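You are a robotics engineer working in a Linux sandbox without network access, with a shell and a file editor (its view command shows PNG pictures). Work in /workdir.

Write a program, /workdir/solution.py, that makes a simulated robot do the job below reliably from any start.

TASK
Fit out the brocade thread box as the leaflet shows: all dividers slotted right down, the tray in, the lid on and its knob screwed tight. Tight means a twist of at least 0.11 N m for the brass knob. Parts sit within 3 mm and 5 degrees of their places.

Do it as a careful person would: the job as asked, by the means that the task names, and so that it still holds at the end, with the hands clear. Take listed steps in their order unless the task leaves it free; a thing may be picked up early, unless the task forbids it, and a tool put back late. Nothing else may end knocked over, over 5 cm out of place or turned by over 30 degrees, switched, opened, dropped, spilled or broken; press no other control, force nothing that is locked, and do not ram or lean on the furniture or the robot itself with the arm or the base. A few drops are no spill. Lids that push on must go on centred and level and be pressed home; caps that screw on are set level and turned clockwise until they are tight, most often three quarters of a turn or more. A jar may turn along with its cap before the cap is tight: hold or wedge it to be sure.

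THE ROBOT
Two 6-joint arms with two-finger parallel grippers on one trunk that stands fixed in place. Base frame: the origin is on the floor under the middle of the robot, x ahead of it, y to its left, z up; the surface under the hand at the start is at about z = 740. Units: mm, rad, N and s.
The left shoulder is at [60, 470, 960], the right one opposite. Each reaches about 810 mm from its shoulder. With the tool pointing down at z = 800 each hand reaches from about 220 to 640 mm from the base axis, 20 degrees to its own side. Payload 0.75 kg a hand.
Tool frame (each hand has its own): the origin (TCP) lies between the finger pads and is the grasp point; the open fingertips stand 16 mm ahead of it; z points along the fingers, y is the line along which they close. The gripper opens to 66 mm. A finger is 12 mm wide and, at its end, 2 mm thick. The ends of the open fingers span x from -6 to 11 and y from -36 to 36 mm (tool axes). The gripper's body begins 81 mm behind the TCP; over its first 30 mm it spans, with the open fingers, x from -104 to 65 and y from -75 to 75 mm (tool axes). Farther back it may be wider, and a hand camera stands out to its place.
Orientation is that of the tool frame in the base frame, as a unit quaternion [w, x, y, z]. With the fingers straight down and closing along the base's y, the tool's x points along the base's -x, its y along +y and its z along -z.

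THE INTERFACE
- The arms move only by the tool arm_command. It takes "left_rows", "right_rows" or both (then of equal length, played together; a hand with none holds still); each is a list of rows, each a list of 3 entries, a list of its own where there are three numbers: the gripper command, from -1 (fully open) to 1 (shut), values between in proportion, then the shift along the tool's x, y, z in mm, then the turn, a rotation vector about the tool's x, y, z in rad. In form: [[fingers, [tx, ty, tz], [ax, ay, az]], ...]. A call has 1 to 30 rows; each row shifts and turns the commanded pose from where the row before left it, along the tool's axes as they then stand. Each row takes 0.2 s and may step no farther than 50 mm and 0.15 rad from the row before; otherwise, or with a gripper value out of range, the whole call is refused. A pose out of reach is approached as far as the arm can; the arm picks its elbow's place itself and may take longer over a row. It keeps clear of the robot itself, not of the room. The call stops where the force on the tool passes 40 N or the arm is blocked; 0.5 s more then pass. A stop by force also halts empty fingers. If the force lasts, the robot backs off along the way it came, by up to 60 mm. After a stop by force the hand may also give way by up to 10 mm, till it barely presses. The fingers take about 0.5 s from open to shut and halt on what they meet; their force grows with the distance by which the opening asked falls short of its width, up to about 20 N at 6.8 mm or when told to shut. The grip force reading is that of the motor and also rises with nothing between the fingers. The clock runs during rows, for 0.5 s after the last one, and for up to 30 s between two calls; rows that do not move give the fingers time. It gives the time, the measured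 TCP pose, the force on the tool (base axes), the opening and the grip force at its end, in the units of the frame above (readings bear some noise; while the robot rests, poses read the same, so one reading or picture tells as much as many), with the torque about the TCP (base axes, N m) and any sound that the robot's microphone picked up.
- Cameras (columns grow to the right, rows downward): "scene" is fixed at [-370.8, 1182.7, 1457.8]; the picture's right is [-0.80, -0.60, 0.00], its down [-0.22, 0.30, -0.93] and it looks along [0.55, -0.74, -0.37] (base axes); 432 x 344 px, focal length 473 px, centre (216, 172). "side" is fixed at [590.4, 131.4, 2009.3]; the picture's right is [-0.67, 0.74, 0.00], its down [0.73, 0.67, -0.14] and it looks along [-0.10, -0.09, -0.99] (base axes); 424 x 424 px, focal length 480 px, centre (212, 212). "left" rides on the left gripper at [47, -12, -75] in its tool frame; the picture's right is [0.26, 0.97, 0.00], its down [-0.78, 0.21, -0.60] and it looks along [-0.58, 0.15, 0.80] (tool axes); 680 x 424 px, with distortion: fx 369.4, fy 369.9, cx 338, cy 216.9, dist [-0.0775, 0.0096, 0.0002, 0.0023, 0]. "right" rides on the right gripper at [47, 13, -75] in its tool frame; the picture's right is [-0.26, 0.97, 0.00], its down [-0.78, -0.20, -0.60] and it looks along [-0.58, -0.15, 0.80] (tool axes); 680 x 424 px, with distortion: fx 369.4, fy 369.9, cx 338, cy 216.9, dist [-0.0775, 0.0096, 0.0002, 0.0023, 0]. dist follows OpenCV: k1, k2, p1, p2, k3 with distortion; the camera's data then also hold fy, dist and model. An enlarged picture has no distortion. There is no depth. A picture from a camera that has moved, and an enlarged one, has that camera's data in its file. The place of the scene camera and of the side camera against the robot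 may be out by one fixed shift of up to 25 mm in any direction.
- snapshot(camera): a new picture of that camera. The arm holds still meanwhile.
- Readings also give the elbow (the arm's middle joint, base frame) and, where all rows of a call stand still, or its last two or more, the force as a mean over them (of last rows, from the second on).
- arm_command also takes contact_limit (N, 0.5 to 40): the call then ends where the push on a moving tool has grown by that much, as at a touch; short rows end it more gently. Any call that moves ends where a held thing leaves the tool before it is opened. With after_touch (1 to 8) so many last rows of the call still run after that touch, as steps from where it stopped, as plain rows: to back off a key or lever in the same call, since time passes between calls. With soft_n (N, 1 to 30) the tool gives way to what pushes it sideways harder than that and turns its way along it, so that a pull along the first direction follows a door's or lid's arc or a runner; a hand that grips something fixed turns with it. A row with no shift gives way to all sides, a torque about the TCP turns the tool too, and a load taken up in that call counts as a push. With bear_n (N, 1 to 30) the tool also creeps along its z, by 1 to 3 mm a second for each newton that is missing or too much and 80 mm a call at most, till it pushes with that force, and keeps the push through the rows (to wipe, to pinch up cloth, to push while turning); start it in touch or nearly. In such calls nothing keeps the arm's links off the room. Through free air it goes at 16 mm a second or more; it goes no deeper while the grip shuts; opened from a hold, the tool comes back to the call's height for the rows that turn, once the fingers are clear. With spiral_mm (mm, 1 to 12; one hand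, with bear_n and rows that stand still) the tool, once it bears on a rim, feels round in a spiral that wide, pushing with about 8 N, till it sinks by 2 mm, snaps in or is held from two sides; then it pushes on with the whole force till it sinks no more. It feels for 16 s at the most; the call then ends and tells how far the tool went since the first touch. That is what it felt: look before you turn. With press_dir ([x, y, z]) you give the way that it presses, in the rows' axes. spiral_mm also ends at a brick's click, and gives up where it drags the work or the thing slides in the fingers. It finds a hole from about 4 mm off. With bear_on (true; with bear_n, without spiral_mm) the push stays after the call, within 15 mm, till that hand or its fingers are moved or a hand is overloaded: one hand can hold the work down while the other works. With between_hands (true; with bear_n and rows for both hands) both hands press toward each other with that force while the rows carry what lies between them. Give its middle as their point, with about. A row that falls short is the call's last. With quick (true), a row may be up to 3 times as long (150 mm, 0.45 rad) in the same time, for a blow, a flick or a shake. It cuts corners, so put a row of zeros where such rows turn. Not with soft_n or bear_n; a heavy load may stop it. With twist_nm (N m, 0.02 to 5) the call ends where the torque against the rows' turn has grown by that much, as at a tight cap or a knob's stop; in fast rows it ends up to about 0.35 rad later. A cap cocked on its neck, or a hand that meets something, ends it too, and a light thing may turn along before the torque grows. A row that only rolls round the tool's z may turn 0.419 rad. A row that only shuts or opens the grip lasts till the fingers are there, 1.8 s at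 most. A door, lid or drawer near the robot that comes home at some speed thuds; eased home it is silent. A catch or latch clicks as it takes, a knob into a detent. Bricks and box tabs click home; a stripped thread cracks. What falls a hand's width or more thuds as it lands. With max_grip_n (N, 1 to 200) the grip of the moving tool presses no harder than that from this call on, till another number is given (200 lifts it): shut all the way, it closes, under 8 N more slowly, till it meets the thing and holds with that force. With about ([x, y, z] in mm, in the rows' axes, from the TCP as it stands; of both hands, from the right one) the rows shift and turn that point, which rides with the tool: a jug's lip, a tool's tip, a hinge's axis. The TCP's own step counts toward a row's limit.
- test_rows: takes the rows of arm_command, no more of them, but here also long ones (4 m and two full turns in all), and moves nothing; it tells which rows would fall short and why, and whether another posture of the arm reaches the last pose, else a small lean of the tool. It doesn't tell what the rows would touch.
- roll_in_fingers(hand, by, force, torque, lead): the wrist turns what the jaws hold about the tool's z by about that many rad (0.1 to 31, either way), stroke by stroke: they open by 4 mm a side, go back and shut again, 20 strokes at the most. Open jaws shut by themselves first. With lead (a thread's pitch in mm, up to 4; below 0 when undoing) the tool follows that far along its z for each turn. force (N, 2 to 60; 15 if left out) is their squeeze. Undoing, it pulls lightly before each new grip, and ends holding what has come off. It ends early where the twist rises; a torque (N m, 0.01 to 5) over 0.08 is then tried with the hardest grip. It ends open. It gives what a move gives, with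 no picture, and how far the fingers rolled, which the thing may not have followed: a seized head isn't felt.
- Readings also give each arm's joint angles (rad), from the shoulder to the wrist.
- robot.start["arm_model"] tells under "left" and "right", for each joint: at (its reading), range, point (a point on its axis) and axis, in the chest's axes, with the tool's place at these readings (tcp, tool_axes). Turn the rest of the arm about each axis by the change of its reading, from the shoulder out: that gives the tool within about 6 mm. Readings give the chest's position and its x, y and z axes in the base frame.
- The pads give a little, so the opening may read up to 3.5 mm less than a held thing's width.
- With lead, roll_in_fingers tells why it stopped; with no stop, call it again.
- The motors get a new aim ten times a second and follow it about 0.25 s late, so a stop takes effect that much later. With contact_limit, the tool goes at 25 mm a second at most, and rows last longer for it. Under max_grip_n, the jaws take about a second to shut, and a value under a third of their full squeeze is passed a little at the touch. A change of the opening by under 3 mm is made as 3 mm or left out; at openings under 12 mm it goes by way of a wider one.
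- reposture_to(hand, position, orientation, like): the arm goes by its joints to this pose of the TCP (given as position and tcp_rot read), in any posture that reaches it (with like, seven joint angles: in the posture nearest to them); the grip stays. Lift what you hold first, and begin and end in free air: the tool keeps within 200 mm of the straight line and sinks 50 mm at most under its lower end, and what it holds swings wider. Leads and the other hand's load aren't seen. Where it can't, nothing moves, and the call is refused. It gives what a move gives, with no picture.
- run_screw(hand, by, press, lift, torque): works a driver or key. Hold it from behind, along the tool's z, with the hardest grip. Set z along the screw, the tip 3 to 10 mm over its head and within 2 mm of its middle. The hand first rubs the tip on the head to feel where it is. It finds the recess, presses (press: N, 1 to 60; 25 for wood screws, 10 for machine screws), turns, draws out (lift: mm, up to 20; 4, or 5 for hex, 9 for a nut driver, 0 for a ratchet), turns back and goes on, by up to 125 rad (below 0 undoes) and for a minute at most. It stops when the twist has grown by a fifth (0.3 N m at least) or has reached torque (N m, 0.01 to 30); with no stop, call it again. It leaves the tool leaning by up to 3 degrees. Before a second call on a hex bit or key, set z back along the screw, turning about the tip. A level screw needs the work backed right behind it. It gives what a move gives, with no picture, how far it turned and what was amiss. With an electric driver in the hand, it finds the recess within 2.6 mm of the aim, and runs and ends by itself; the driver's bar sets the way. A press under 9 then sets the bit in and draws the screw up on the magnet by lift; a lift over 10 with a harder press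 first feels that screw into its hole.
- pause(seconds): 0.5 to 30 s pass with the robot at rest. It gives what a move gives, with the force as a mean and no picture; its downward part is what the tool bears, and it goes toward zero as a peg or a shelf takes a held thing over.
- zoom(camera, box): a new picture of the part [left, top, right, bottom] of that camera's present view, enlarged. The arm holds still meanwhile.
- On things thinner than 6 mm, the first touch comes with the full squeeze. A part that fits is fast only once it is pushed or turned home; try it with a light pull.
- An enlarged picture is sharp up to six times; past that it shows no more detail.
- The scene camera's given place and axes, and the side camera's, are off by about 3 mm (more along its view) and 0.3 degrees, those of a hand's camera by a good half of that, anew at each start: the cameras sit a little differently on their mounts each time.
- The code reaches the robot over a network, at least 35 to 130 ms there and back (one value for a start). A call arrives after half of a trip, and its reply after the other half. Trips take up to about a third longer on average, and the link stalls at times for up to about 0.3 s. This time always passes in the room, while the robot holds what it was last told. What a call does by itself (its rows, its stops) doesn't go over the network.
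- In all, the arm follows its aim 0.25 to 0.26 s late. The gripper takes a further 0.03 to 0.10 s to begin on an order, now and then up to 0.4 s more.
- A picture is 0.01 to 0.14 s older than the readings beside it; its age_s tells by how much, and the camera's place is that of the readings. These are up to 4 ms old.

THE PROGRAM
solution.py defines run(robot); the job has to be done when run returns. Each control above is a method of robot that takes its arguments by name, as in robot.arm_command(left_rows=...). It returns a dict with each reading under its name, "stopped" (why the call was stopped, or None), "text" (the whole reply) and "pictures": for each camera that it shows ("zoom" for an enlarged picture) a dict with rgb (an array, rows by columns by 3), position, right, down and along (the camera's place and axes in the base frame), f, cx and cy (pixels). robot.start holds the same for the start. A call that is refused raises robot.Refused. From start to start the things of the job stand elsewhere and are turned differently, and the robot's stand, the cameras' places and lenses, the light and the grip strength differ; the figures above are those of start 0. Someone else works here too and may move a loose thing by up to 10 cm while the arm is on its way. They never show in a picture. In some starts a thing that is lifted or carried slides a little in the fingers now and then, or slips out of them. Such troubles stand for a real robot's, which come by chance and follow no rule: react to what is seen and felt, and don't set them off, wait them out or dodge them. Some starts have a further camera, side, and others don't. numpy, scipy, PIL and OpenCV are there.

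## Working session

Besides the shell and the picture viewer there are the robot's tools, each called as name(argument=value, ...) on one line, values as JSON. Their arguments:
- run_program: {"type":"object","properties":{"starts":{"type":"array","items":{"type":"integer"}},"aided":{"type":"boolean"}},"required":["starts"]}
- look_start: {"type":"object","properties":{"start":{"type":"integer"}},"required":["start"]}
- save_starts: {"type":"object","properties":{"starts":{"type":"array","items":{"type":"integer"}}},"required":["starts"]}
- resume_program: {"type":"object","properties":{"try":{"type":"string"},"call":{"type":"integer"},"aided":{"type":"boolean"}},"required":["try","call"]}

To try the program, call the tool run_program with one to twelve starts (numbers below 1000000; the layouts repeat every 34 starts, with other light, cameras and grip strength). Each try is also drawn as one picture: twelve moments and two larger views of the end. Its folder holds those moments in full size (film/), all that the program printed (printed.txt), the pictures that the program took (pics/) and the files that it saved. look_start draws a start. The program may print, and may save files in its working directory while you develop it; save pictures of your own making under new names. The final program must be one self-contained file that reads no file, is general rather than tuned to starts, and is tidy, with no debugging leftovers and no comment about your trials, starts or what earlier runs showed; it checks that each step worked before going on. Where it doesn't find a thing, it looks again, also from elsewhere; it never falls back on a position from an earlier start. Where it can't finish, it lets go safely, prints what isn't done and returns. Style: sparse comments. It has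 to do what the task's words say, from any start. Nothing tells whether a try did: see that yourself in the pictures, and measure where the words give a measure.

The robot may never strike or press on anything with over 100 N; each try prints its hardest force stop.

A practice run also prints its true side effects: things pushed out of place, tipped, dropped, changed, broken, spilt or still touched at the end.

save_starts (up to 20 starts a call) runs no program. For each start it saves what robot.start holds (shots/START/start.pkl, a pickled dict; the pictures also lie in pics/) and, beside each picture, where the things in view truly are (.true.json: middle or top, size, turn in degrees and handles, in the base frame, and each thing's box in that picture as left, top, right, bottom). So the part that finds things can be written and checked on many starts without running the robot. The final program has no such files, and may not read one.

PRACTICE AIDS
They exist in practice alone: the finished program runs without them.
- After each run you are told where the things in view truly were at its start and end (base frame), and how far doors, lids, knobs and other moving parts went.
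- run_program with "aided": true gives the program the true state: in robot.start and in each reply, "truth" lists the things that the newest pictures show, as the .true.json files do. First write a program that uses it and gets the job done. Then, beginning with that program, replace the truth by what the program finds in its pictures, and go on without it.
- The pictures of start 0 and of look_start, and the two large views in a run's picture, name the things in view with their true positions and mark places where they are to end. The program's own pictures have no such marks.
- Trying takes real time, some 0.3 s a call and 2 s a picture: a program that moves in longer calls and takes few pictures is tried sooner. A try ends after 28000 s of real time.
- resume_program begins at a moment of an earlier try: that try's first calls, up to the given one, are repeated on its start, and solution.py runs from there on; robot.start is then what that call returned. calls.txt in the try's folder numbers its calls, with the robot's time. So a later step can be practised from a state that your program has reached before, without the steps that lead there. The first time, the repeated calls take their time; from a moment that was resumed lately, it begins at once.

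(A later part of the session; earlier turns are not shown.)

```bash
cd /workdir; wc -l src/*.py *.py tools/*.py; cat src/a_geom.py src/b_shapes.py
```

```text
   103 src/a_geom.py
   184 src/b_shapes.py
   227 src/c_vision.py
   247 src/d_arm.py
   120 src/e_cell.py
   316 src/f_job.py
    19 begin.py
    16 exp.py
    18 exp2.py
    13 exp3.py
    11 exp4.py
    76 lib0.py
  1320 solution.py
    49 tools/dev.py
    87 tools/hook.py
    13 tools/lay.py
    12 tools/mont.py
  2831 total
"""Fits out the brocade thread box: dividers, tray, lid and knob, in the leaflet's order."""
from copy import copy
from itertools import product

import cv2
import numpy as np
from scipy.optimize import least_squares
from scipy.spatial.transform import Rotation

UP = np.array([0., 0., 1.])
HANDS = ('left', 'right')


# ---------------------------------------------------------------- geometry

def unit(v):
    v = np.asarray(v, float)
    return v / np.maximum(np.linalg.norm(v, axis=-1, keepdims=True), 1e-9)


def wrap(angle, period=2 * np.pi):
    return (angle + period / 2) % period - period / 2


def rot(v):
    return cv2.Rodrigues(np.asarray(v, float))[0]


def rotvec(R):
    return Rotation.from_matrix(R).as_rotvec()


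def square(axes):
    """The rotation whose columns are nearest to these three axes."""
    u, _, v = np.linalg.svd(np.array(axes, float).T)
    return u @ v


def pose(p=(0, 0, 0), R=None):
    T = np.eye(4)
    T[:3, 3] = p
    if R is not None:
        T[:3, :3] = R
    return T


def turned(p, yaw):
    return pose(p, rot([0, 0, yaw]))


def inv(T):
    return pose(-T[:3, :3].T @ T[:3, 3], T[:3, :3].T)


def apply(T, P):
    return np.asarray(P, float) @ T[:3, :3].T + T[:3, 3]


def yaw_of(T):
    return np.arctan2(T[1, 0], T[0, 0])


def tilt_of(T):
    return np.degrees(np.arccos(np.clip(T[2, 2], -1, 1)))


def nudge(T, d):
    """T shifted by d[:3] and turned by d[3:], both in its own axes."""
    return T @ pose(d[:3], rot(d[3:]))


def offset(A, B):
    """The d for which nudge(A, d) is B."""
    D = inv(A) @ B
    return np.r_[D[:3, 3], rotvec(D[:3, :3])]


def raised(T, dz):
    return pose((0, 0, dz)) @ T


def between(A, B, s):
    R = A[:3, :3]
    return pose(A[:3, 3] + s * (B[:3, 3] - A[:3, 3]), R @ rot(s * rotvec(R.T @ B[:3, :3])))


def pointing(yaw, lean=0., tip=0.):
    """Tool axes for fingers that point down and lean toward yaw; tip leans them along their closing line."""
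    return rot([0, 0, yaw]) @ np.diag([-1., 1., -1.]) @ rot([0, -lean, 0]) @ rot([tip, 0, 0])


def spread(mm, deg):
    """Covariance of a pose from its standard deviations."""
    return np.diag(np.r_[np.ones(3) * mm, np.radians(np.ones(3) * deg)] ** 2)



def carried(cov, M):
    """The covariance of T @ M, given that of T."""
    A = np.zeros((6, 6))
    A[:3, :3] = A[3:, 3:] = M[:3, :3].T
    A[:3, 3:] = M[:3, :3].T @ np.cross(np.eye(3), M[:3, 3]).T
    return A @ cov @ A.T

# ---------------------------------------------------------------- the parts

BOX = np.array([200., 140., 78.])
WALL, FLOOR, LEDGE, LINER = 5., 4., 44., 5.
TRAY = np.array([188., 128., 26.])
TRAY_WALL, TRAY_FLOOR, SPINE_TOP = 3., 3., 25.
CARD, SLOT, MOUTH, CORNER = 3., 3.8, 2.5, 4.
LID, PLUG, STUD = np.array([206., 146., 10.]), 6., 10.
KNOB, NECK = (26., 18.), 6.
RAIL, RAILS_AT, RACK_SLOTS = (12., 320., 12.), (-38., 38.), np.arange(-140., 141., 40.)
LONG_AT, CROSS_AT = (-21.5, 21.5), (-47., 0., 47.)
BRIGHT = unit([1, 1, 1])
HUES = {'long': unit([1, -.7, -.3]), 'cross': unit([-1, .6, .4]), 'low': unit([.7, .3, -1]), 'tray': unit([-1, 0, 1]),
        'knob': unit([.8, .2, -1])}


class Shape:
    """Edges of a part as points, each with the two faces that meet there, and the blocks that hide them."""

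    def __init__(self, hue=None, creases=.5, dark=False):
        self.hue, self.creases, self.dark, self.rows, self.blocks = hue, creases, dark, [], []

    def edge(self, a, b, n1, n2, convex=True, key=None, step=4., weight=1., tinted=True):
        a, b, n1, n2 = (np.array(v, float) for v in (a, b, n1, n2))
        t = unit(b - a)
        into = unit(np.cross(n1, t))
        into *= np.sign(into @ n2) * (-1 if convex else 1)
        n = max(1, int(np.linalg.norm(b - a) / step + .47))
        key = np.zeros(3) if key is None else key
        hue = self.hue if tinted and self.hue is not None else np.zeros(3)
        for s in (np.arange(n) + .5) / n:
            self.rows.append(np.r_[a + s * (b - a), t, n1, n2, into, key, hue, weight])

    def ring(self, hx, hy, z, n1, outward, **more):
        for sx, sy in ((1, 0), (-1, 0), (0, 1), (0, -1)):
            c, d = np.array([sx * hx, sy * hy, z]), np.array([abs(sy) * hx, abs(sx) * hy, 0])
            self.edge(c - d, c + d, n1, (sx * outward, sy * outward, 0), **more)

    def posts(self, hx, hy, z0, z1, convex=True, **more):
        s = 1 if convex else -1
        for sx in (-1, 1):
            for sy in (-1, 1):
                self.edge((sx * hx, sy * hy, z0), (sx * hx, sy * hy, z1), (s * sx, 0, 0), (0, s * sy, 0), convex, **more)

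    def drum(self, r, z0, z1, weight=1., sides=24):
        ring = [rot([0, 0, 2 * np.pi * i / sides])[:, 0] for i in range(sides)]
        for a, b, c in zip(ring, ring[1:] + ring[:1], ring[2:] + ring[:2]):
            self.edge(r * a + z1 * UP, r * b + z1 * UP, UP, unit(a + b), weight=weight)
            self.edge(r * a + z0 * UP, r * b + z0 * UP, -UP, unit(a + b), weight=weight / 2)
            self.edge(r * b + z0 * UP, r * b + z1 * UP, unit(a + b), unit(b + c), step=2., weight=weight)
        self.block((-.7 * r, -.7 * r, z0), (.7 * r, .7 * r, z1))

    def block(self, lo, hi):
        self.blocks.append(np.sort([lo, hi], axis=0))

    def shell(self, size, wall, floor):
        hx, hy, h = size[0] / 2, size[1] / 2, size[2]
        self.block((-hx, -hy, 0), (hx, hy, floor))
        for s in (-1, 1):
            self.block((s * hx, -hy, 0), (s * (hx - wall), hy, h))
            self.block((-hx, s * hy, 0), (hx, s * (hy - wall), h))

    def card(self, length, z0, z1, slots, depth, corner):
        """An upright card along x; slots are cut from above if depth > 0, else from below."""
        h = length / 2

        def side(z, d):
            line = [(-h + corner, z)]
            for x in slots if d else ():
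                m = np.sign(d) * MOUTH
                line += [(x - SLOT / 2 - MOUTH, z), (x - SLOT / 2, z - m), (x - SLOT / 2, z - d),
                         (x + SLOT / 2, z - d), (x + SLOT / 2, z - m), (x + SLOT / 2 + MOUTH, z)]
            return line + [(h - corner, z)]
        loop = (side(z0, min(depth, 0)) + [(h, z0 + corner), (h, z1 - corner)]
                + side(z1, max(depth, 0))[::-1] + [(-h, z1 - corner), (-h, z0 + corner)])
        for (xa, za), (xb, zb) in zip(loop, loop[1:] + loop[:1]):
            if np.hypot(xb - xa, zb - za) < 4.5:
                continue
            n = unit([zb - za, 0, xa - xb])
            for s in (-1, 1):
                y = s * CARD / 2
                self.edge((xa, y, za), (xb, y, zb), n, (0, s, 0), key=BRIGHT if n[2] > .9 else None,
                          step=4. if abs(n[2]) > .9 else 2.5)
        self.block((-h, -CARD / 2, z0), (h, CARD / 2, z1))

    def done(self):
        r = np.array(self.rows)
        self.points, self.tangents, self.n1, self.n2, self.into, self.keys, self.hues = np.split(r[:, :21], 7, axis=1)
        self.weights = r[:, 21]
        self.blocks = np.array(self.blocks, float)
        lo, hi = self.points.min(0), self.points.max(0)
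        self.corners = np.array([(x, y, z) for x in (lo[0], hi[0]) for y in (lo[1], hi[1]) for z in (lo[2], hi[2])])
        return self


def box_shape():
    s = Shape()
    hx, hy, h = BOX[0] / 2, BOX[1] / 2, BOX[2]
    ix, iy = hx - WALL, hy - WALL
    s.ring(hx, hy, h, UP, 1, key=BRIGHT, step=5.)
    s.ring(ix, iy, h, UP, -1, key=BRIGHT, step=5.)
    s.ring(hx, hy, 0, -UP, 1, step=10., weight=.5)
    s.posts(hx, hy, 0, h, step=8.)
    s.shell(BOX, WALL, FLOOR)
    for e in (-1, 1):
        x = e * (ix - LINER)
        cuts = (-iy - SLOT / 2,) + LONG_AT + (iy + SLOT / 2,)
        for a, b in zip(cuts, cuts[1:]):
            s.edge((x, a + 5, LEDGE), (x, b - 5, LEDGE), UP, (-e, 0, 0), key=BRIGHT, step=6.)
            s.edge((e * ix, a + 5, LEDGE), (e * ix, b - 5, LEDGE), UP, (-e, 0, 0), False, key=BRIGHT, step=6.)
            s.block((x, a + SLOT / 2, 0), (e * ix, b - SLOT / 2, LEDGE))
        for y in LONG_AT:
            for d in (-1, 1):
                s.edge((x, y + d * SLOT / 2, FLOOR + 6), (x, y + d * SLOT / 2, LEDGE - 4), (-e, 0, 0), (0, -d, 0), step=5.)
    return s.done()


def tray_shape():
    s = Shape(HUES['tray'])
    hx, hy, h = TRAY[0] / 2, TRAY[1] / 2, TRAY[2]
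    s.ring(hx, hy, h, UP, 1, key=BRIGHT, step=5.)
    s.ring(hx - TRAY_WALL, hy - TRAY_WALL, h, UP, -1, key=BRIGHT, step=5.)
    s.ring(hx - TRAY_WALL, hy - TRAY_WALL, TRAY_FLOOR, UP, -1, convex=False, key=BRIGHT, step=8., weight=.7)
    s.ring(hx, hy, 0, -UP, 1, step=8., weight=.7, tinted=False)
    s.posts(hx, hy, 0, h, tinted=False)
    s.shell(TRAY, TRAY_WALL, TRAY_FLOOR)
    s.card(TRAY[0] - 2 * TRAY_WALL, TRAY_FLOOR, SPINE_TOP, CROSS_AT, 11., CORNER)
    return s.done()


def lid_shape():
    s = Shape(-BRIGHT, creases=0., dark=True)
    hx, hy = LID[:2] / 2 - .2
    s.ring(hx, hy, LID[2], UP, 1, step=5.)
    s.ring(hx, hy, PLUG, -UP, 1, step=5., weight=.3)
    s.block((-hx, -hy, PLUG), (hx, hy, LID[2]))
    return s.done()


def knob_shape():
    s = Shape(HUES['knob'], creases=0.)
    s.drum(KNOB[0] / 2 - .3, NECK, KNOB[1] - 1.7)
    return s.done()


def rack_shape():
    s = Shape(-BRIGHT)
    ends = np.r_[-RAIL[1] / 2, np.repeat(RACK_SLOTS, 2) + np.tile([-2, 2], len(RACK_SLOTS)), RAIL[1] / 2]
    w, h = RAIL[0] / 2, RAIL[2]
    for x, (a, b) in product(RAILS_AT, ends.reshape(-1, 2)):
        for e, y in ((-1, a), (1, b)):
            s.edge((x + e * w, a, h), (x + e * w, b, h), UP, (e, 0, 0), key=BRIGHT, step=7.)
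            s.edge((x + e * w, a, 0), (x + e * w, b, 0), -UP, (e, 0, 0), step=12., weight=.4)
            if abs(y) == RAIL[1] / 2:
                s.edge((x - w, y, h), (x + w, y, h), UP, (0, e, 0), key=BRIGHT, step=2.)
        s.block((x - w, a, 0), (x + w, b, h))
    return s.done()


def fingers_shape():
    """The outline of the open fingertips as their own hand's camera sees it, in the tool's frame."""
    s = Shape(-BRIGHT)
    for e in (-1, 1):
        s.edge((8, 33 * e, 15.85), (0, 33 * e, 15.9), (0, -e, 0), UP, step=.7)
        s.edge((8.65, 35 * e, 14), (15.45, 50 * e, -20), (1, 0, .3), (-.5, e, .5), step=2.4)
    s.block((-6, -36, 0), (-5, -35, 1))
    return s.done()


def divider_shape(kind):
    s = Shape(HUES[kind])
    length, height, slots, depth = DIVIDERS[kind]
    s.card(length, 0., height, slots, depth, CORNER)
    return s.done()


DIVIDERS = {'long': (189., 40., CROSS_AT, 20.), 'cross': (129., 40., LONG_AT, -20.), 'low': (121., 22., (0.,), -11.)}
SHAPES = {'fingers': fingers_shape(), 'box': box_shape(), 'tray': tray_shape(), 'lid': lid_shape(), 'knob': knob_shape(),
          'rack': rack_shape(), **{kind: divider_shape(kind) for kind in DIVIDERS}}

# The solid parts of a hand that holds something thin, in the tool's frame.
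GRIPPER = np.array([[(-9, -9, -8), (11, 9, 17)], [(-16, -22, -40), (20, 22, -8)], [(-32, -48, -81), (40, 48, -40)],
                    [(-104, -75, -220), (65, 75, -81)]], float)
```

```bash
cd /workdir; cat src/c_vision.py src/d_arm.py
```

```text
# ---------------------------------------------------------------- vision

# What the left hand's fingers cover of its own camera's view, at unit distance; the right hand is its mirror image.
OPEN_FINGERS = ([(-1.1, -.28), (-.29, -.35), (-.28, -.2), (-.74, .7), (-1.1, .7)],
                [(.3, -.19), (1.1, .2), (1.1, .7), (.4, .7), (.25, -.08)])
SHUT_FINGERS = ([(.02, -.26), (-.62, -.14), (-.78, .3), (-1., .7), (1.1, .7), (.86, .1), (.48, .03)],)


class View:
    """A picture with its camera's pose T; hidden marks the pixels that the hand's own fingers cover."""

    def __init__(self, pic):
        self.rgb = np.asarray(pic['rgb'], np.float32)
        self.h, self.w = self.rgb.shape[:2]
        self.f = np.array([pic['f'], pic.get('fy', pic['f'])], float)
        self.c = np.array([pic['cx'], pic['cy']], float) - .5
        self.dist = np.array(pic.get('dist', np.zeros(5)), float)
        self.T = pose(pic['position'], square([pic['right'], pic['down'], pic['along']]))
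        self.hidden = np.zeros((self.h, self.w), np.uint8)
        self.smooth = cv2.GaussianBlur(self.rgb, (0, 0), .7)
        self.light = np.percentile(self.rgb[::4, ::4].mean(2), 85)
        self.maps = {}

    def hide_fingers(self, hand, opening):
        for outline in (OPEN_FINGERS if opening > 8 else ()) + (SHUT_FINGERS if opening < 60 else ()):
            corners = np.array(outline) * [100 if hand == 'left' else -100, 100]
            cv2.fillPoly(self.hidden, [np.int32(self.pixels(np.c_[corners, np.full(len(corners), 100.)]))], 1)

    def pixels(self, C):
        """Pixels of points given in the camera's frame."""
        n = np.clip(C[..., :2] / np.maximum(C[..., 2:], 1.), -1.8, 1.8)
        if self.dist.any():
            k1, k2, p1, p2, k3 = self.dist
            x, y = n[..., 0], n[..., 1]
            r = x * x + y * y
            n = np.stack([x * k + 2 * p1 * x * y + p2 * (r + 2 * x * x), y * k + p1 * (r + 2 * y * y) + 2 * p2 * x * y], -1)
        return n * self.f + self.c

    def project(self, P):
        return self.pixels(apply(inv(self.T), P))

    def on_plane(self, uv, z):
        K = np.array([[self.f[0], 0, self.c[0]], [0, self.f[1], self.c[1]], [0, 0, 1]])
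        n = cv2.undistortPoints(np.asarray(uv, float).reshape(-1, 1, 2), K, self.dist)[:, 0]
        d = np.c_[n, np.ones(len(n))] @ self.T[:3, :3].T
        return self.T[:3, 3] + d * ((z - self.T[2, 3]) / np.minimum(d[:, 2:], -1e-3))

    def clear(self, uv, margin=3):
        x, y = np.round(uv[..., 0]).astype(int), np.round(uv[..., 1]).astype(int)
        ok = (x >= margin) & (x < self.w - margin) & (y >= margin) & (y < self.h - margin)
        return ok & (self.hidden[np.clip(y, 0, self.h - 1), np.clip(x, 0, self.w - 1)] == 0)


def blocked(eye, P, blocks, slack=.4):
    """Which of the points P lie behind one of the blocks, seen from eye."""
    d = eye - P
    d = np.where(np.abs(d) < 1e-9, 1e-9, d)[:, None]
    a, b = (blocks[:, 0] + slack - P[:, None]) / d, (blocks[:, 1] - slack - P[:, None]) / d
    near, far = np.minimum(a, b).max(2), np.maximum(a, b).min(2)
    return ((near < far) & (far > 0) & (near < 1)).any(1)


class Edges:
    """The edge points of a shape at pose T that a view should show; others are (blocks, pose) that may hide them."""

    def __init__(self, view, shape, T, others=()):
        eye = apply(inv(T), view.T[:3, 3])
        M = inv(view.T) @ T
        look = unit(eye - shape.points)
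        c1, c2 = (shape.n1 * look).sum(1), (shape.n2 * look).sum(1)
        C = apply(M, shape.points)
        ok = (np.maximum(c1, c2) > 0) & (C[:, 2] > 20) & view.clear(view.pixels(C))
        ok &= np.abs((shape.tangents * look).sum(1)) < .97
        if not shape.creases:
            ok &= np.minimum(c1, c2) <= 0
        ok &= ~blocked(eye, shape.points, shape.blocks)
        for blocks, U in others:
            ok &= ~blocked(apply(inv(U), view.T[:3, 3]), apply(inv(U) @ T, shape.points), blocks)
        P, c1, c2 = shape.points[ok], c1[ok], c2[ok]
        self.view, self.points, self.weights, self.dark = view, P, shape.weights[ok], shape.dark

        def px(Q):
            return view.pixels(apply(M, Q))
        self.uv = px(P)
        self.along = unit(px(P + .1 * shape.tangents[ok]) - self.uv)
        normal = self.along[:, ::-1] * [1, -1]
        # Normals point toward the first face if it shows, else toward the part.
        toward = np.where((c1 > 0)[:, None], shape.into[ok], -shape.n1[ok])
        self.normal = normal * np.where((normal * (px(P + .1 * toward) - self.uv)).sum(1) < 0, -1, 1)[:, None]
        crease = (c1 > 0) & (c2 > 0)
        self.keys = np.where(crease[:, None], shape.keys[ok], shape.hues[ok])
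        self.weights = self.weights * np.where(crease & ~shape.keys[ok].any(1), shape.creases, 1.)
        moves = [np.broadcast_to(e, P.shape) for e in np.eye(3)] + [np.cross(e, P) for e in np.eye(3)]
        self.J = np.stack([((px(P + 1e-3 * m) - self.uv) * self.normal).sum(1) * 1e3 for m in moves], 1)

    def profiles(self, reach):
        """Edge strength along each normal, -reach to reach pixels: on a scale up to 1, and as plain slope."""
        steps = np.arange(-reach - 1, reach + 2)
        at = (self.uv[:, None] + steps[:, None] * self.normal[:, None]).astype(np.float32)
        line = 0
        for k in (-3, -1.5, 0, 1.5, 3):
            m = at + (k * self.along[:, None]).astype(np.float32)
            line = line + cv2.remap(self.view.smooth, m[..., 0], m[..., 1], cv2.INTER_LINEAR, borderMode=cv2.BORDER_REPLICATE) / 5
        slope = line[:, 2:] - line[:, :-2]
        g = slope / (line[:, 1:-1] + 25)
        size = np.linalg.norm(g, axis=2)
        lean = (g * self.keys[:, None]).sum(2)
        size = np.where(self.keys.any(1)[:, None], np.clip(4 * lean, 0, size), size)
        size *= self.view.clear(at[:, 1:-1], 1)
        strength = size ** 2 / (size ** 2 + .12 ** 2)
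        if self.dark:
            # A glint or the pattern on a dark part has more dark beyond it; its outline has not.
            gray = np.pad(line.mean(2), ((0, 0), (3, 0)), 'edge')
            beyond = np.minimum(np.minimum(gray[:, :-5], gray[:, 1:-4]), gray[:, 2:-3])
            strength *= np.clip(beyond / self.view.light * 3 - .8, 0, 1)
        return strength, np.linalg.norm(slope, axis=2) * (size > .06)


class Fit:
    def __init__(self, T, cov, score=0., count=0, shown=0):
        self.T, self.cov, self.score, self.count, self.shown = T, cov, score, count, shown

    def good(self, score=.5, count=40):
        return self.score >= score and self.count >= count


def peaks(slope):
    """Local maxima of the profiles, with their fractional offsets."""
    a, b, c = slope[:, :-2], slope[:, 1:-1], slope[:, 2:]
    top = (b > a) & (b >= c) & (b > 0)
    return np.pad(top, ((0, 0), (1, 1))), np.pad(np.clip(.5 * (a - c) / np.minimum(a - 2 * b + c, -1e-6), -.5, .5), ((0, 0), (1, 1)))


def vote(sets, centre, cov, rng):
    """The pose step, drawn from about centre, that puts most edge points on edges."""
    J = np.vstack([e.J for e in sets])
    w = np.concatenate([e.weights for e in sets])
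    reach = int(np.clip(np.percentile(np.abs(J @ centre) + 3 * np.sqrt(((J @ cov) * J).sum(1)), 90), 5, 70))
    got = [e.profiles(reach) for e in sets]
    marks = np.pad(np.vstack([s * peaks(p)[0] for s, p in got]), ((0, 0), (12, 12)))
    rows, info = np.arange(len(J)), np.linalg.inv(cov)
    mean, now = centre, cov
    for _ in range(9):
        blur = float(np.clip(.35 * np.median(np.sqrt(((J @ now) * J).sum(1))), .9, 5))
        field = marks.copy()
        for k in range(1, int(2.5 * blur) + 1):
            near = np.exp(-.5 * (k / blur) ** 2) * marks
            field[:, k:] = np.maximum(field[:, k:], near[:, :-k])
            field[:, :-k] = np.maximum(field[:, :-k], near[:, k:])
        D = mean + rng.standard_normal((700, 6)) @ np.linalg.cholesky(now).T
        at = np.clip(np.rint(D @ J.T).astype(int) + reach + 12, 0, field.shape[1] - 1)
        score = field[rows, at] @ w / w.sum() - .002 * (((D - centre) @ info) * (D - centre)).sum(1)
        best = D[np.argsort(-score)[:35]]
        mean, now = best.mean(0), 1.3 * np.cov(best.T) + .05 * now
    return mean


def fit(views, shape, T0, cov, others=(), tries=2):
    """Fits a shape's pose to the views, given that it lies at T0 with that covariance."""
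    rng = np.random.default_rng(0)
    best, info = Fit(T0, cov), np.linalg.inv(cov)

    def edges(T):
        sets = [Edges(v, shape, T, others) for v in views]
        return [e for e in sets if len(e.uv)]
    for _ in range(tries):
        T = T0
        for scale in (1., .15):
            sets = edges(T)
            if sum(len(e.uv) for e in sets) < 12:
                return best
            T = nudge(T, vote(sets, np.zeros(6), cov * scale, rng))
        result = None
        for gate in (3., 2., 1.5, 1.2, 1.2):
            sets = edges(T)
            if not sets:
                break
            J = np.vstack([e.J for e in sets])
            w = np.concatenate([e.weights for e in sets])
            strength, slope = (np.vstack(x) for x in zip(*[e.profiles(5) for e in sets]))
            top, frac = peaks(slope)
            where = np.arange(-5, 6) + frac
            scale = np.concatenate([np.full(len(e.uv), np.clip(e.view.f[0] / 900, 1, 1.6)) for e in sets])[:, None]
            merit = top * strength * np.exp(-.5 * (where / (gate * scale)) ** 2)
            rows, k = np.arange(len(J)), merit.argmax(1)
            miss, merit = where[rows, k], merit[rows, k]
            W = w * merit / 1.5 ** 2
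            H = (J.T * W) @ J + info
            T = nudge(T, np.linalg.solve(H, J.T @ (W * miss) + info @ offset(T, T0)))
            result = Fit(T, np.linalg.inv(H), float(w @ merit / w.sum()), int((merit > .3).sum()), len(merit))
        if result and result.score > best.score:
            best = result
        if best.score > .75:
            break
    return best


def edge_maps(view, slack):
    """Edge strength in eight directions, widened by slack pixels."""
    if slack not in view.maps:
        log = np.log(view.smooth + 25)
        gx, gy = cv2.Sobel(log, -1, 1, 0) / 4, cv2.Sobel(log, -1, 0, 1) / 4
        full = np.sqrt((gx * gx + gy * gy).sum(2)) + 1e-6
        maps = []
        for a in np.arange(8) * np.pi / 8:
            g = np.linalg.norm(gx * np.float32(np.cos(a)) + gy * np.float32(np.sin(a)), axis=2)
            m = (g * g / (g * g + .15 ** 2) * (g > .95 * full) * (view.hidden == 0)).astype(np.float32)
            m = cv2.dilate(cv2.blur(m, (3, 3)), np.ones((slack, slack), np.uint8))
            m = cv2.GaussianBlur(m, (0, 0), slack / 3)
            maps.append(m - .7 * cv2.blur(m, (8 * slack, 8 * slack)))
        view.maps[slack] = np.array(maps)
    return view.maps[slack]


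def sweep(view, shape, T, shifts, slack=5):
    """How well the shape's edges meet the picture's, for T moved by each of the shifts."""
    e = Edges(view, shape, T)
    if len(e.uv) < 12:
        return np.full(len(shifts), -1.)
    keep = slice(None, None, max(1, len(e.uv) // 100))
    uv = view.project(apply(T, e.points[keep])[None] + np.asarray(shifts)[:, None])
    way = np.rint(np.arctan2(e.normal[keep, 1], e.normal[keep, 0]) * 8 / np.pi).astype(int) % 8
    x, y = np.clip(np.rint(uv[..., 0]).astype(int), 0, view.w - 1), np.clip(np.rint(uv[..., 1]).astype(int), 0, view.h - 1)
    return (edge_maps(view, slack)[way, y, x] * view.clear(uv)) @ e.weights[keep] / e.weights[keep].sum()



# ---------------------------------------------------------------- the arms

JOINTS = [0, 1, 3, 4, 5, 6]
FRICTION = np.array([3, 15, -10, 5, 6, 3]) * 1e-3
REACH, HAND, OPEN = 597., 200., 66.
TOUCH = 6.
# Likely size of the unknowns: six joint offsets, four joints' bend under weight, the camera's shift and turn.
ERRORS = np.r_[np.radians([.7, .7, .9, 2., 1.3, 3.5, .4, .4, .4, .4]), .4, .4, .4, np.radians([.2, .2, .2])]


class Trouble(Exception):
    """A step didn't work."""


class Lost(Trouble):
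    """A part isn't where it was thought to be."""


class Arm:
    """Poses are true ones: the readings corrected by the errors that calibration finds."""

    def __init__(self, robot, name):
        start, model = robot.start, robot.start['arm_model'][name]
        chest = pose(start['chest position'], square(start['chest axes']))
        self.robot, self.name = robot, name
        self.side = 1 if name == 'left' else -1
        self.zero, self.limits = (np.array(model[k], float)[JOINTS] for k in ('at', 'range'))
        self.points = apply(chest, np.array(model['point'])[JOINTS])
        self.axes = unit(np.array(model['axis'])[JOINTS] @ chest[:3, :3].T)
        self.shoulder = self.points[1]
        self.home = chest @ pose(model['tcp'], square(model['tool_axes']))
        self.errors = np.zeros(len(ERRORS))
        self.q, self.goal, self.aim = self.zero, self.zero, self.home
        self.droop = np.zeros(6)
        self.width = OPEN
        self.read(start)
        self.lens = View(start['pictures'][name])
        self.mount = self.stated_mount = inv(self.chain(self.q)[0]) @ self.lens.T

    def chain(self, q):
        """The tool's pose as it would be read at these joint angles, and its Jacobian."""
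        R, p, J = np.eye(3), np.zeros(3), np.zeros((6, 6))
        for i, (point, axis) in enumerate(zip(self.points, self.axes)):
            J[i, :3], J[i, 3:] = R @ point + p, R @ axis
            R = R @ rot(axis * (q[i] - self.zero[i]))
            p = J[i, :3] - R @ point
        T = pose(p, R) @ self.home
        J[:, :3] = np.cross(J[:, 3:], T[:3, 3] - J[:, :3])
        return T, J.T

    def solve(self, T, q):
        for _ in range(40):
            F, J = self.chain(q)
            miss = np.r_[T[:3, 3] - F[:3, 3], HAND * rotvec(T[:3, :3] @ F[:3, :3].T)]
            if np.abs(miss).max() < .01:
                return q
            J[3:] *= HAND
            step = np.linalg.solve(J.T @ J + 4 * np.eye(6), J.T @ miss)
            q = q + step * min(1, .4 / np.abs(step).max())
        return None

    def bend(self, q, errors=None):
        errors = self.errors if errors is None else errors
        return errors[:6] + np.r_[0, errors[6:10] * self.chain(q)[1][2, 1:5] / [500, 300, 200, 200], 0]

    def tool(self, q=None, errors=None):
        q = self.q if q is None else q
        return self.chain(q + self.bend(q, errors))[0]

    @property
    def T(self):
        return self.tool()

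    def camera(self, q, errors=None):
        return nudge(self.tool(q, errors) @ self.mount, (self.errors if errors is None else errors)[10:])

    def stretch(self, T):
        """How far the wrist is from the shoulder, plus what the shoulder's limit costs when the wrist is low."""
        out = T[..., :3, 3] - HAND * T[..., :3, 2] - self.shoulder
        return np.linalg.norm(out, axis=-1) + np.clip(3 - out[..., 2] / 4.2, 0, 30)

    def strain(self, T, lift):
        """How ill it suits the arm to be at these poses and as much above them; infinite where it can't."""
        far = np.maximum(self.stretch(T), self.stretch(raised(T, lift)))
        out = T[..., :2, 3] - self.shoulder[:2]
        twist = np.degrees(np.abs(wrap(np.arctan2(-T[..., 0, 1], T[..., 1, 1]) - np.arctan2(out[..., 1], out[..., 0]))))
        return np.where((far < REACH - 2) & (twist < 125), np.maximum(far - 555, 0) ** 2 / 80 + twist / 16, np.inf)

    def joints(self, T, near=None):
        """The joint readings at which the tool is at T, or None."""
        if self.stretch(T) > REACH + 6:
            return None
        if near is None:
            out = T[:3, 3] - HAND * T[:3, 2] - self.shoulder
            waist = -np.arctan2(out[1], out[0])
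            near = np.array([waist, .4, 1.2, 0, 1.3, wrap(waist + np.arctan2(-T[0, 1], T[1, 1]))])
        q = self.solve(T, near)
        if q is None:
            return None
        q = q - self.bend(q - self.bend(q))
        q[5] = wrap(q[5])
        fine = (q > self.limits[:, 0] + .01).all() and (q < self.limits[:, 1] - .01).all()
        return q if fine and q[2] > .2 and q[4] > .3 and abs(q[3]) < 1.9 else None

    def can(self, *poses):
        return all(self.joints(T) is not None for T in poses)

    def drawn_in(self, T, margin=8.):
        """T, moved level toward the shoulder as far as is needed to reach it."""
        inward = unit((self.shoulder - T[:3, 3] + HAND * T[:3, 2]) * [1, 1, 0])
        for _ in range(4):
            T = pose(inward * max(self.stretch(T) - REACH + margin, 0)) @ T
        return T

    def read(self, reply):
        w, x, y, z = reply[self.name + '_tcp_rot']
        T = pose(reply[self.name + '_position'], Rotation.from_quat([x, y, z, w]).as_matrix())
        coarse = np.array(reply[self.name + '_joint angles'], float)[JOINTS]
        q = self.solve(T, coarse)
        self.q = coarse if q is None else q
        self.opening, self.force = reply[self.name + '_opening'], np.array(reply[self.name + '_force'])

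    def rebase(self):
        """Takes the present pose as the commanded one, after a call that the robot has cut short or steered itself."""
        self.goal, self.aim = self.q, self.chain(self.q)[0]

    def rows(self, rows, **options):
        grip = 1 - 2 * self.width / OPEN
        rows = [[grip, np.asarray(d[:3], float).tolist(), np.asarray(d[3:], float).tolist()] for d in rows]
        reply = self.robot.arm_command(**{self.name + '_rows': rows}, **options)
        self.read(reply)
        return reply

    def follow(self, path, **options):
        """Runs through these joint readings, one a row. Returns why it was stopped, if it was."""
        poses = [self.aim]
        for q in path:
            A, B = poses[-1], self.chain(q - self.droop)[0]
            d = offset(A, B)
            n = int(max(np.linalg.norm(d[:3]) / 49, np.linalg.norm(d[3:]) / .148)) + 1
            poses += [between(A, B, (i + 1) / n) for i in range(n)]
        rows = [offset(A, B) for A, B in zip(poses, poses[1:])]
        self.goal, self.aim = path[-1], poses[-1]
        for i in range(0, len(rows), 30):
            stopped = self.rows(rows[i:i + 30], **options)['stopped']
            if stopped:
                self.rebase()
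                return stopped
        return None

    def travel(self, *poses):
        """Goes through free air, by the joints, by way of these poses."""
        path = [self.goal]
        for T in poses:
            a, b = path[-1], self.joints(T)
            if b is None:
                raise Trouble(f'the {self.name} arm has no posture for a pose')
            marks = [self.chain(a + s * (b - a))[0] for s in np.linspace(0, 1, 9)]
            steps = np.array([offset(A, B) for A, B in zip(marks, marks[1:])])
            n = int(8 * max(np.linalg.norm(steps[:, :3], axis=1).max() / 32, np.linalg.norm(steps[:, 3:], axis=1).max() / .11)) + 2
            s = np.arange(1, n + 1) / n
            path += [a + t * (b - a) for t in s - np.sin(2 * np.pi * s) / 20]
        stopped = self.follow(path[1:] + path[-1:])
        if stopped:
            raise Trouble(f'the {self.name} arm was stopped: {stopped}')

    def line(self, T, pace):
        A = self.tool(self.goal)
        d = offset(A, T)
        n = int(max(np.linalg.norm(d[:3]), 200 * np.linalg.norm(d[3:])) / pace) + 1
        path = [self.goal]
        for i in range(n):
            path.append(self.joints(between(A, T, (i + 1) / n), path[-1]))
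            if path[-1] is None:
                raise Trouble(f'a pose is beyond the reach of the {self.name} arm')
        return path[1:]

    def glide(self, T, pace=10., shake=1., rest=8, **options):
        """Goes straight to T. A tremble about as large as the joints' friction keeps them from lagging."""
        path = self.line(T, pace)
        sizes = np.r_[np.full(len(path), shake), np.linspace(1.2, .7, rest) * shake]
        path += path[-1:] * rest
        sizes *= (-1) ** (np.arange(len(sizes))[::-1] // 2)
        path = [q + FRICTION * size for q, size in zip(path, sizes)] + path[-1:]
        return self.follow(path, **options)

    def settle(self, T, pace=10., within=(1., 1., 2., .5, .5, .5), tries=3, frame=None):
        """Glides to T and learns how far the joints droop there, till the frame is within so many mm and degrees.

        Returns False if the hand has come down on something."""
        frame = pose(T[:3, 3]) if frame is None else frame
        for i in range(tries):
            if self.glide(T, pace, 1.2) or self.force[2] > TOUCH:
                return False
            miss = offset(frame, self.T @ inv(T) @ frame)
            good = (np.abs(np.r_[miss[:3], np.degrees(miss[3:])]) < within).all()
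            log('   settle', i, showd(miss), self.force)  #dev
            self.droop = self.droop + (self.q - self.goal) * (.25 if good else (.75, .5, .35)[min(i, 2)])
            if good:
                break
        return True

    def grip(self, width, **options):
        self.width = width
        self.rows([np.zeros(6)], **options)

    def pause(self, seconds):
        self.read(self.robot.pause(seconds=seconds))

    def look(self, points=None):
        """A picture from this hand, enlarged about the points if there are any."""
        if points is None:
            return self.view(self.robot.snapshot(camera=self.name))
        uv = self.lens.pixels(apply(inv(self.camera(self.q)), points))
        size = np.array([self.lens.w, self.lens.h])
        half = size / 2 * np.clip(((uv.max(0) - uv.min(0) + 30) / size).max(), .2, 1)
        middle = np.clip((uv.max(0) + uv.min(0)) / 2, half, size - half)
        return self.view(self.robot.zoom(camera=self.name, box=np.r_[middle - half, middle + half].tolist()))

    def view(self, reply):
        view = View(next(iter(reply['pictures'].values())))
        q = self.solve(view.T @ inv(self.stated_mount), self.q)
        view.q = self.q = self.q if q is None else q
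        view.T = self.camera(view.q)
        view.hide_fingers(self.name, self.opening)
        return view

    def find_mount(self, views):
        """Learns from the fingertips in its pictures how the camera truly sits on the hand."""
        views = [copy(v) for v in views]
        for v in views:
            v.T, v.hidden = self.stated_mount, np.zeros_like(v.hidden)
        found = fit(views, SHAPES['fingers'], pose(), carried(spread(2., .17), inv(self.stated_mount)), tries=3)
        if found.good(.5):
            self.mount = inv(found.T) @ self.stated_mount

    def viewpoint(self, target, azimuth, elevation, distance, roll=0.):
        """The tool pose from which the camera sees the target between the fingertips; azimuth is that of the sight line."""
        R = pointing(azimuth, np.radians(67) - elevation) @ rot([self.side * .12, 0, 0])
        ray = rot([0, 0, azimuth]) @ [np.cos(elevation), 0, -np.sin(elevation)]
        R = rot(ray * roll) @ R
        return pose(target - distance * ray - R @ self.mount[:3, 3], R)

    def bearing(self, p):
        return np.arctan2(p[1] - self.shoulder[1], p[0] - self.shoulder[0])
```

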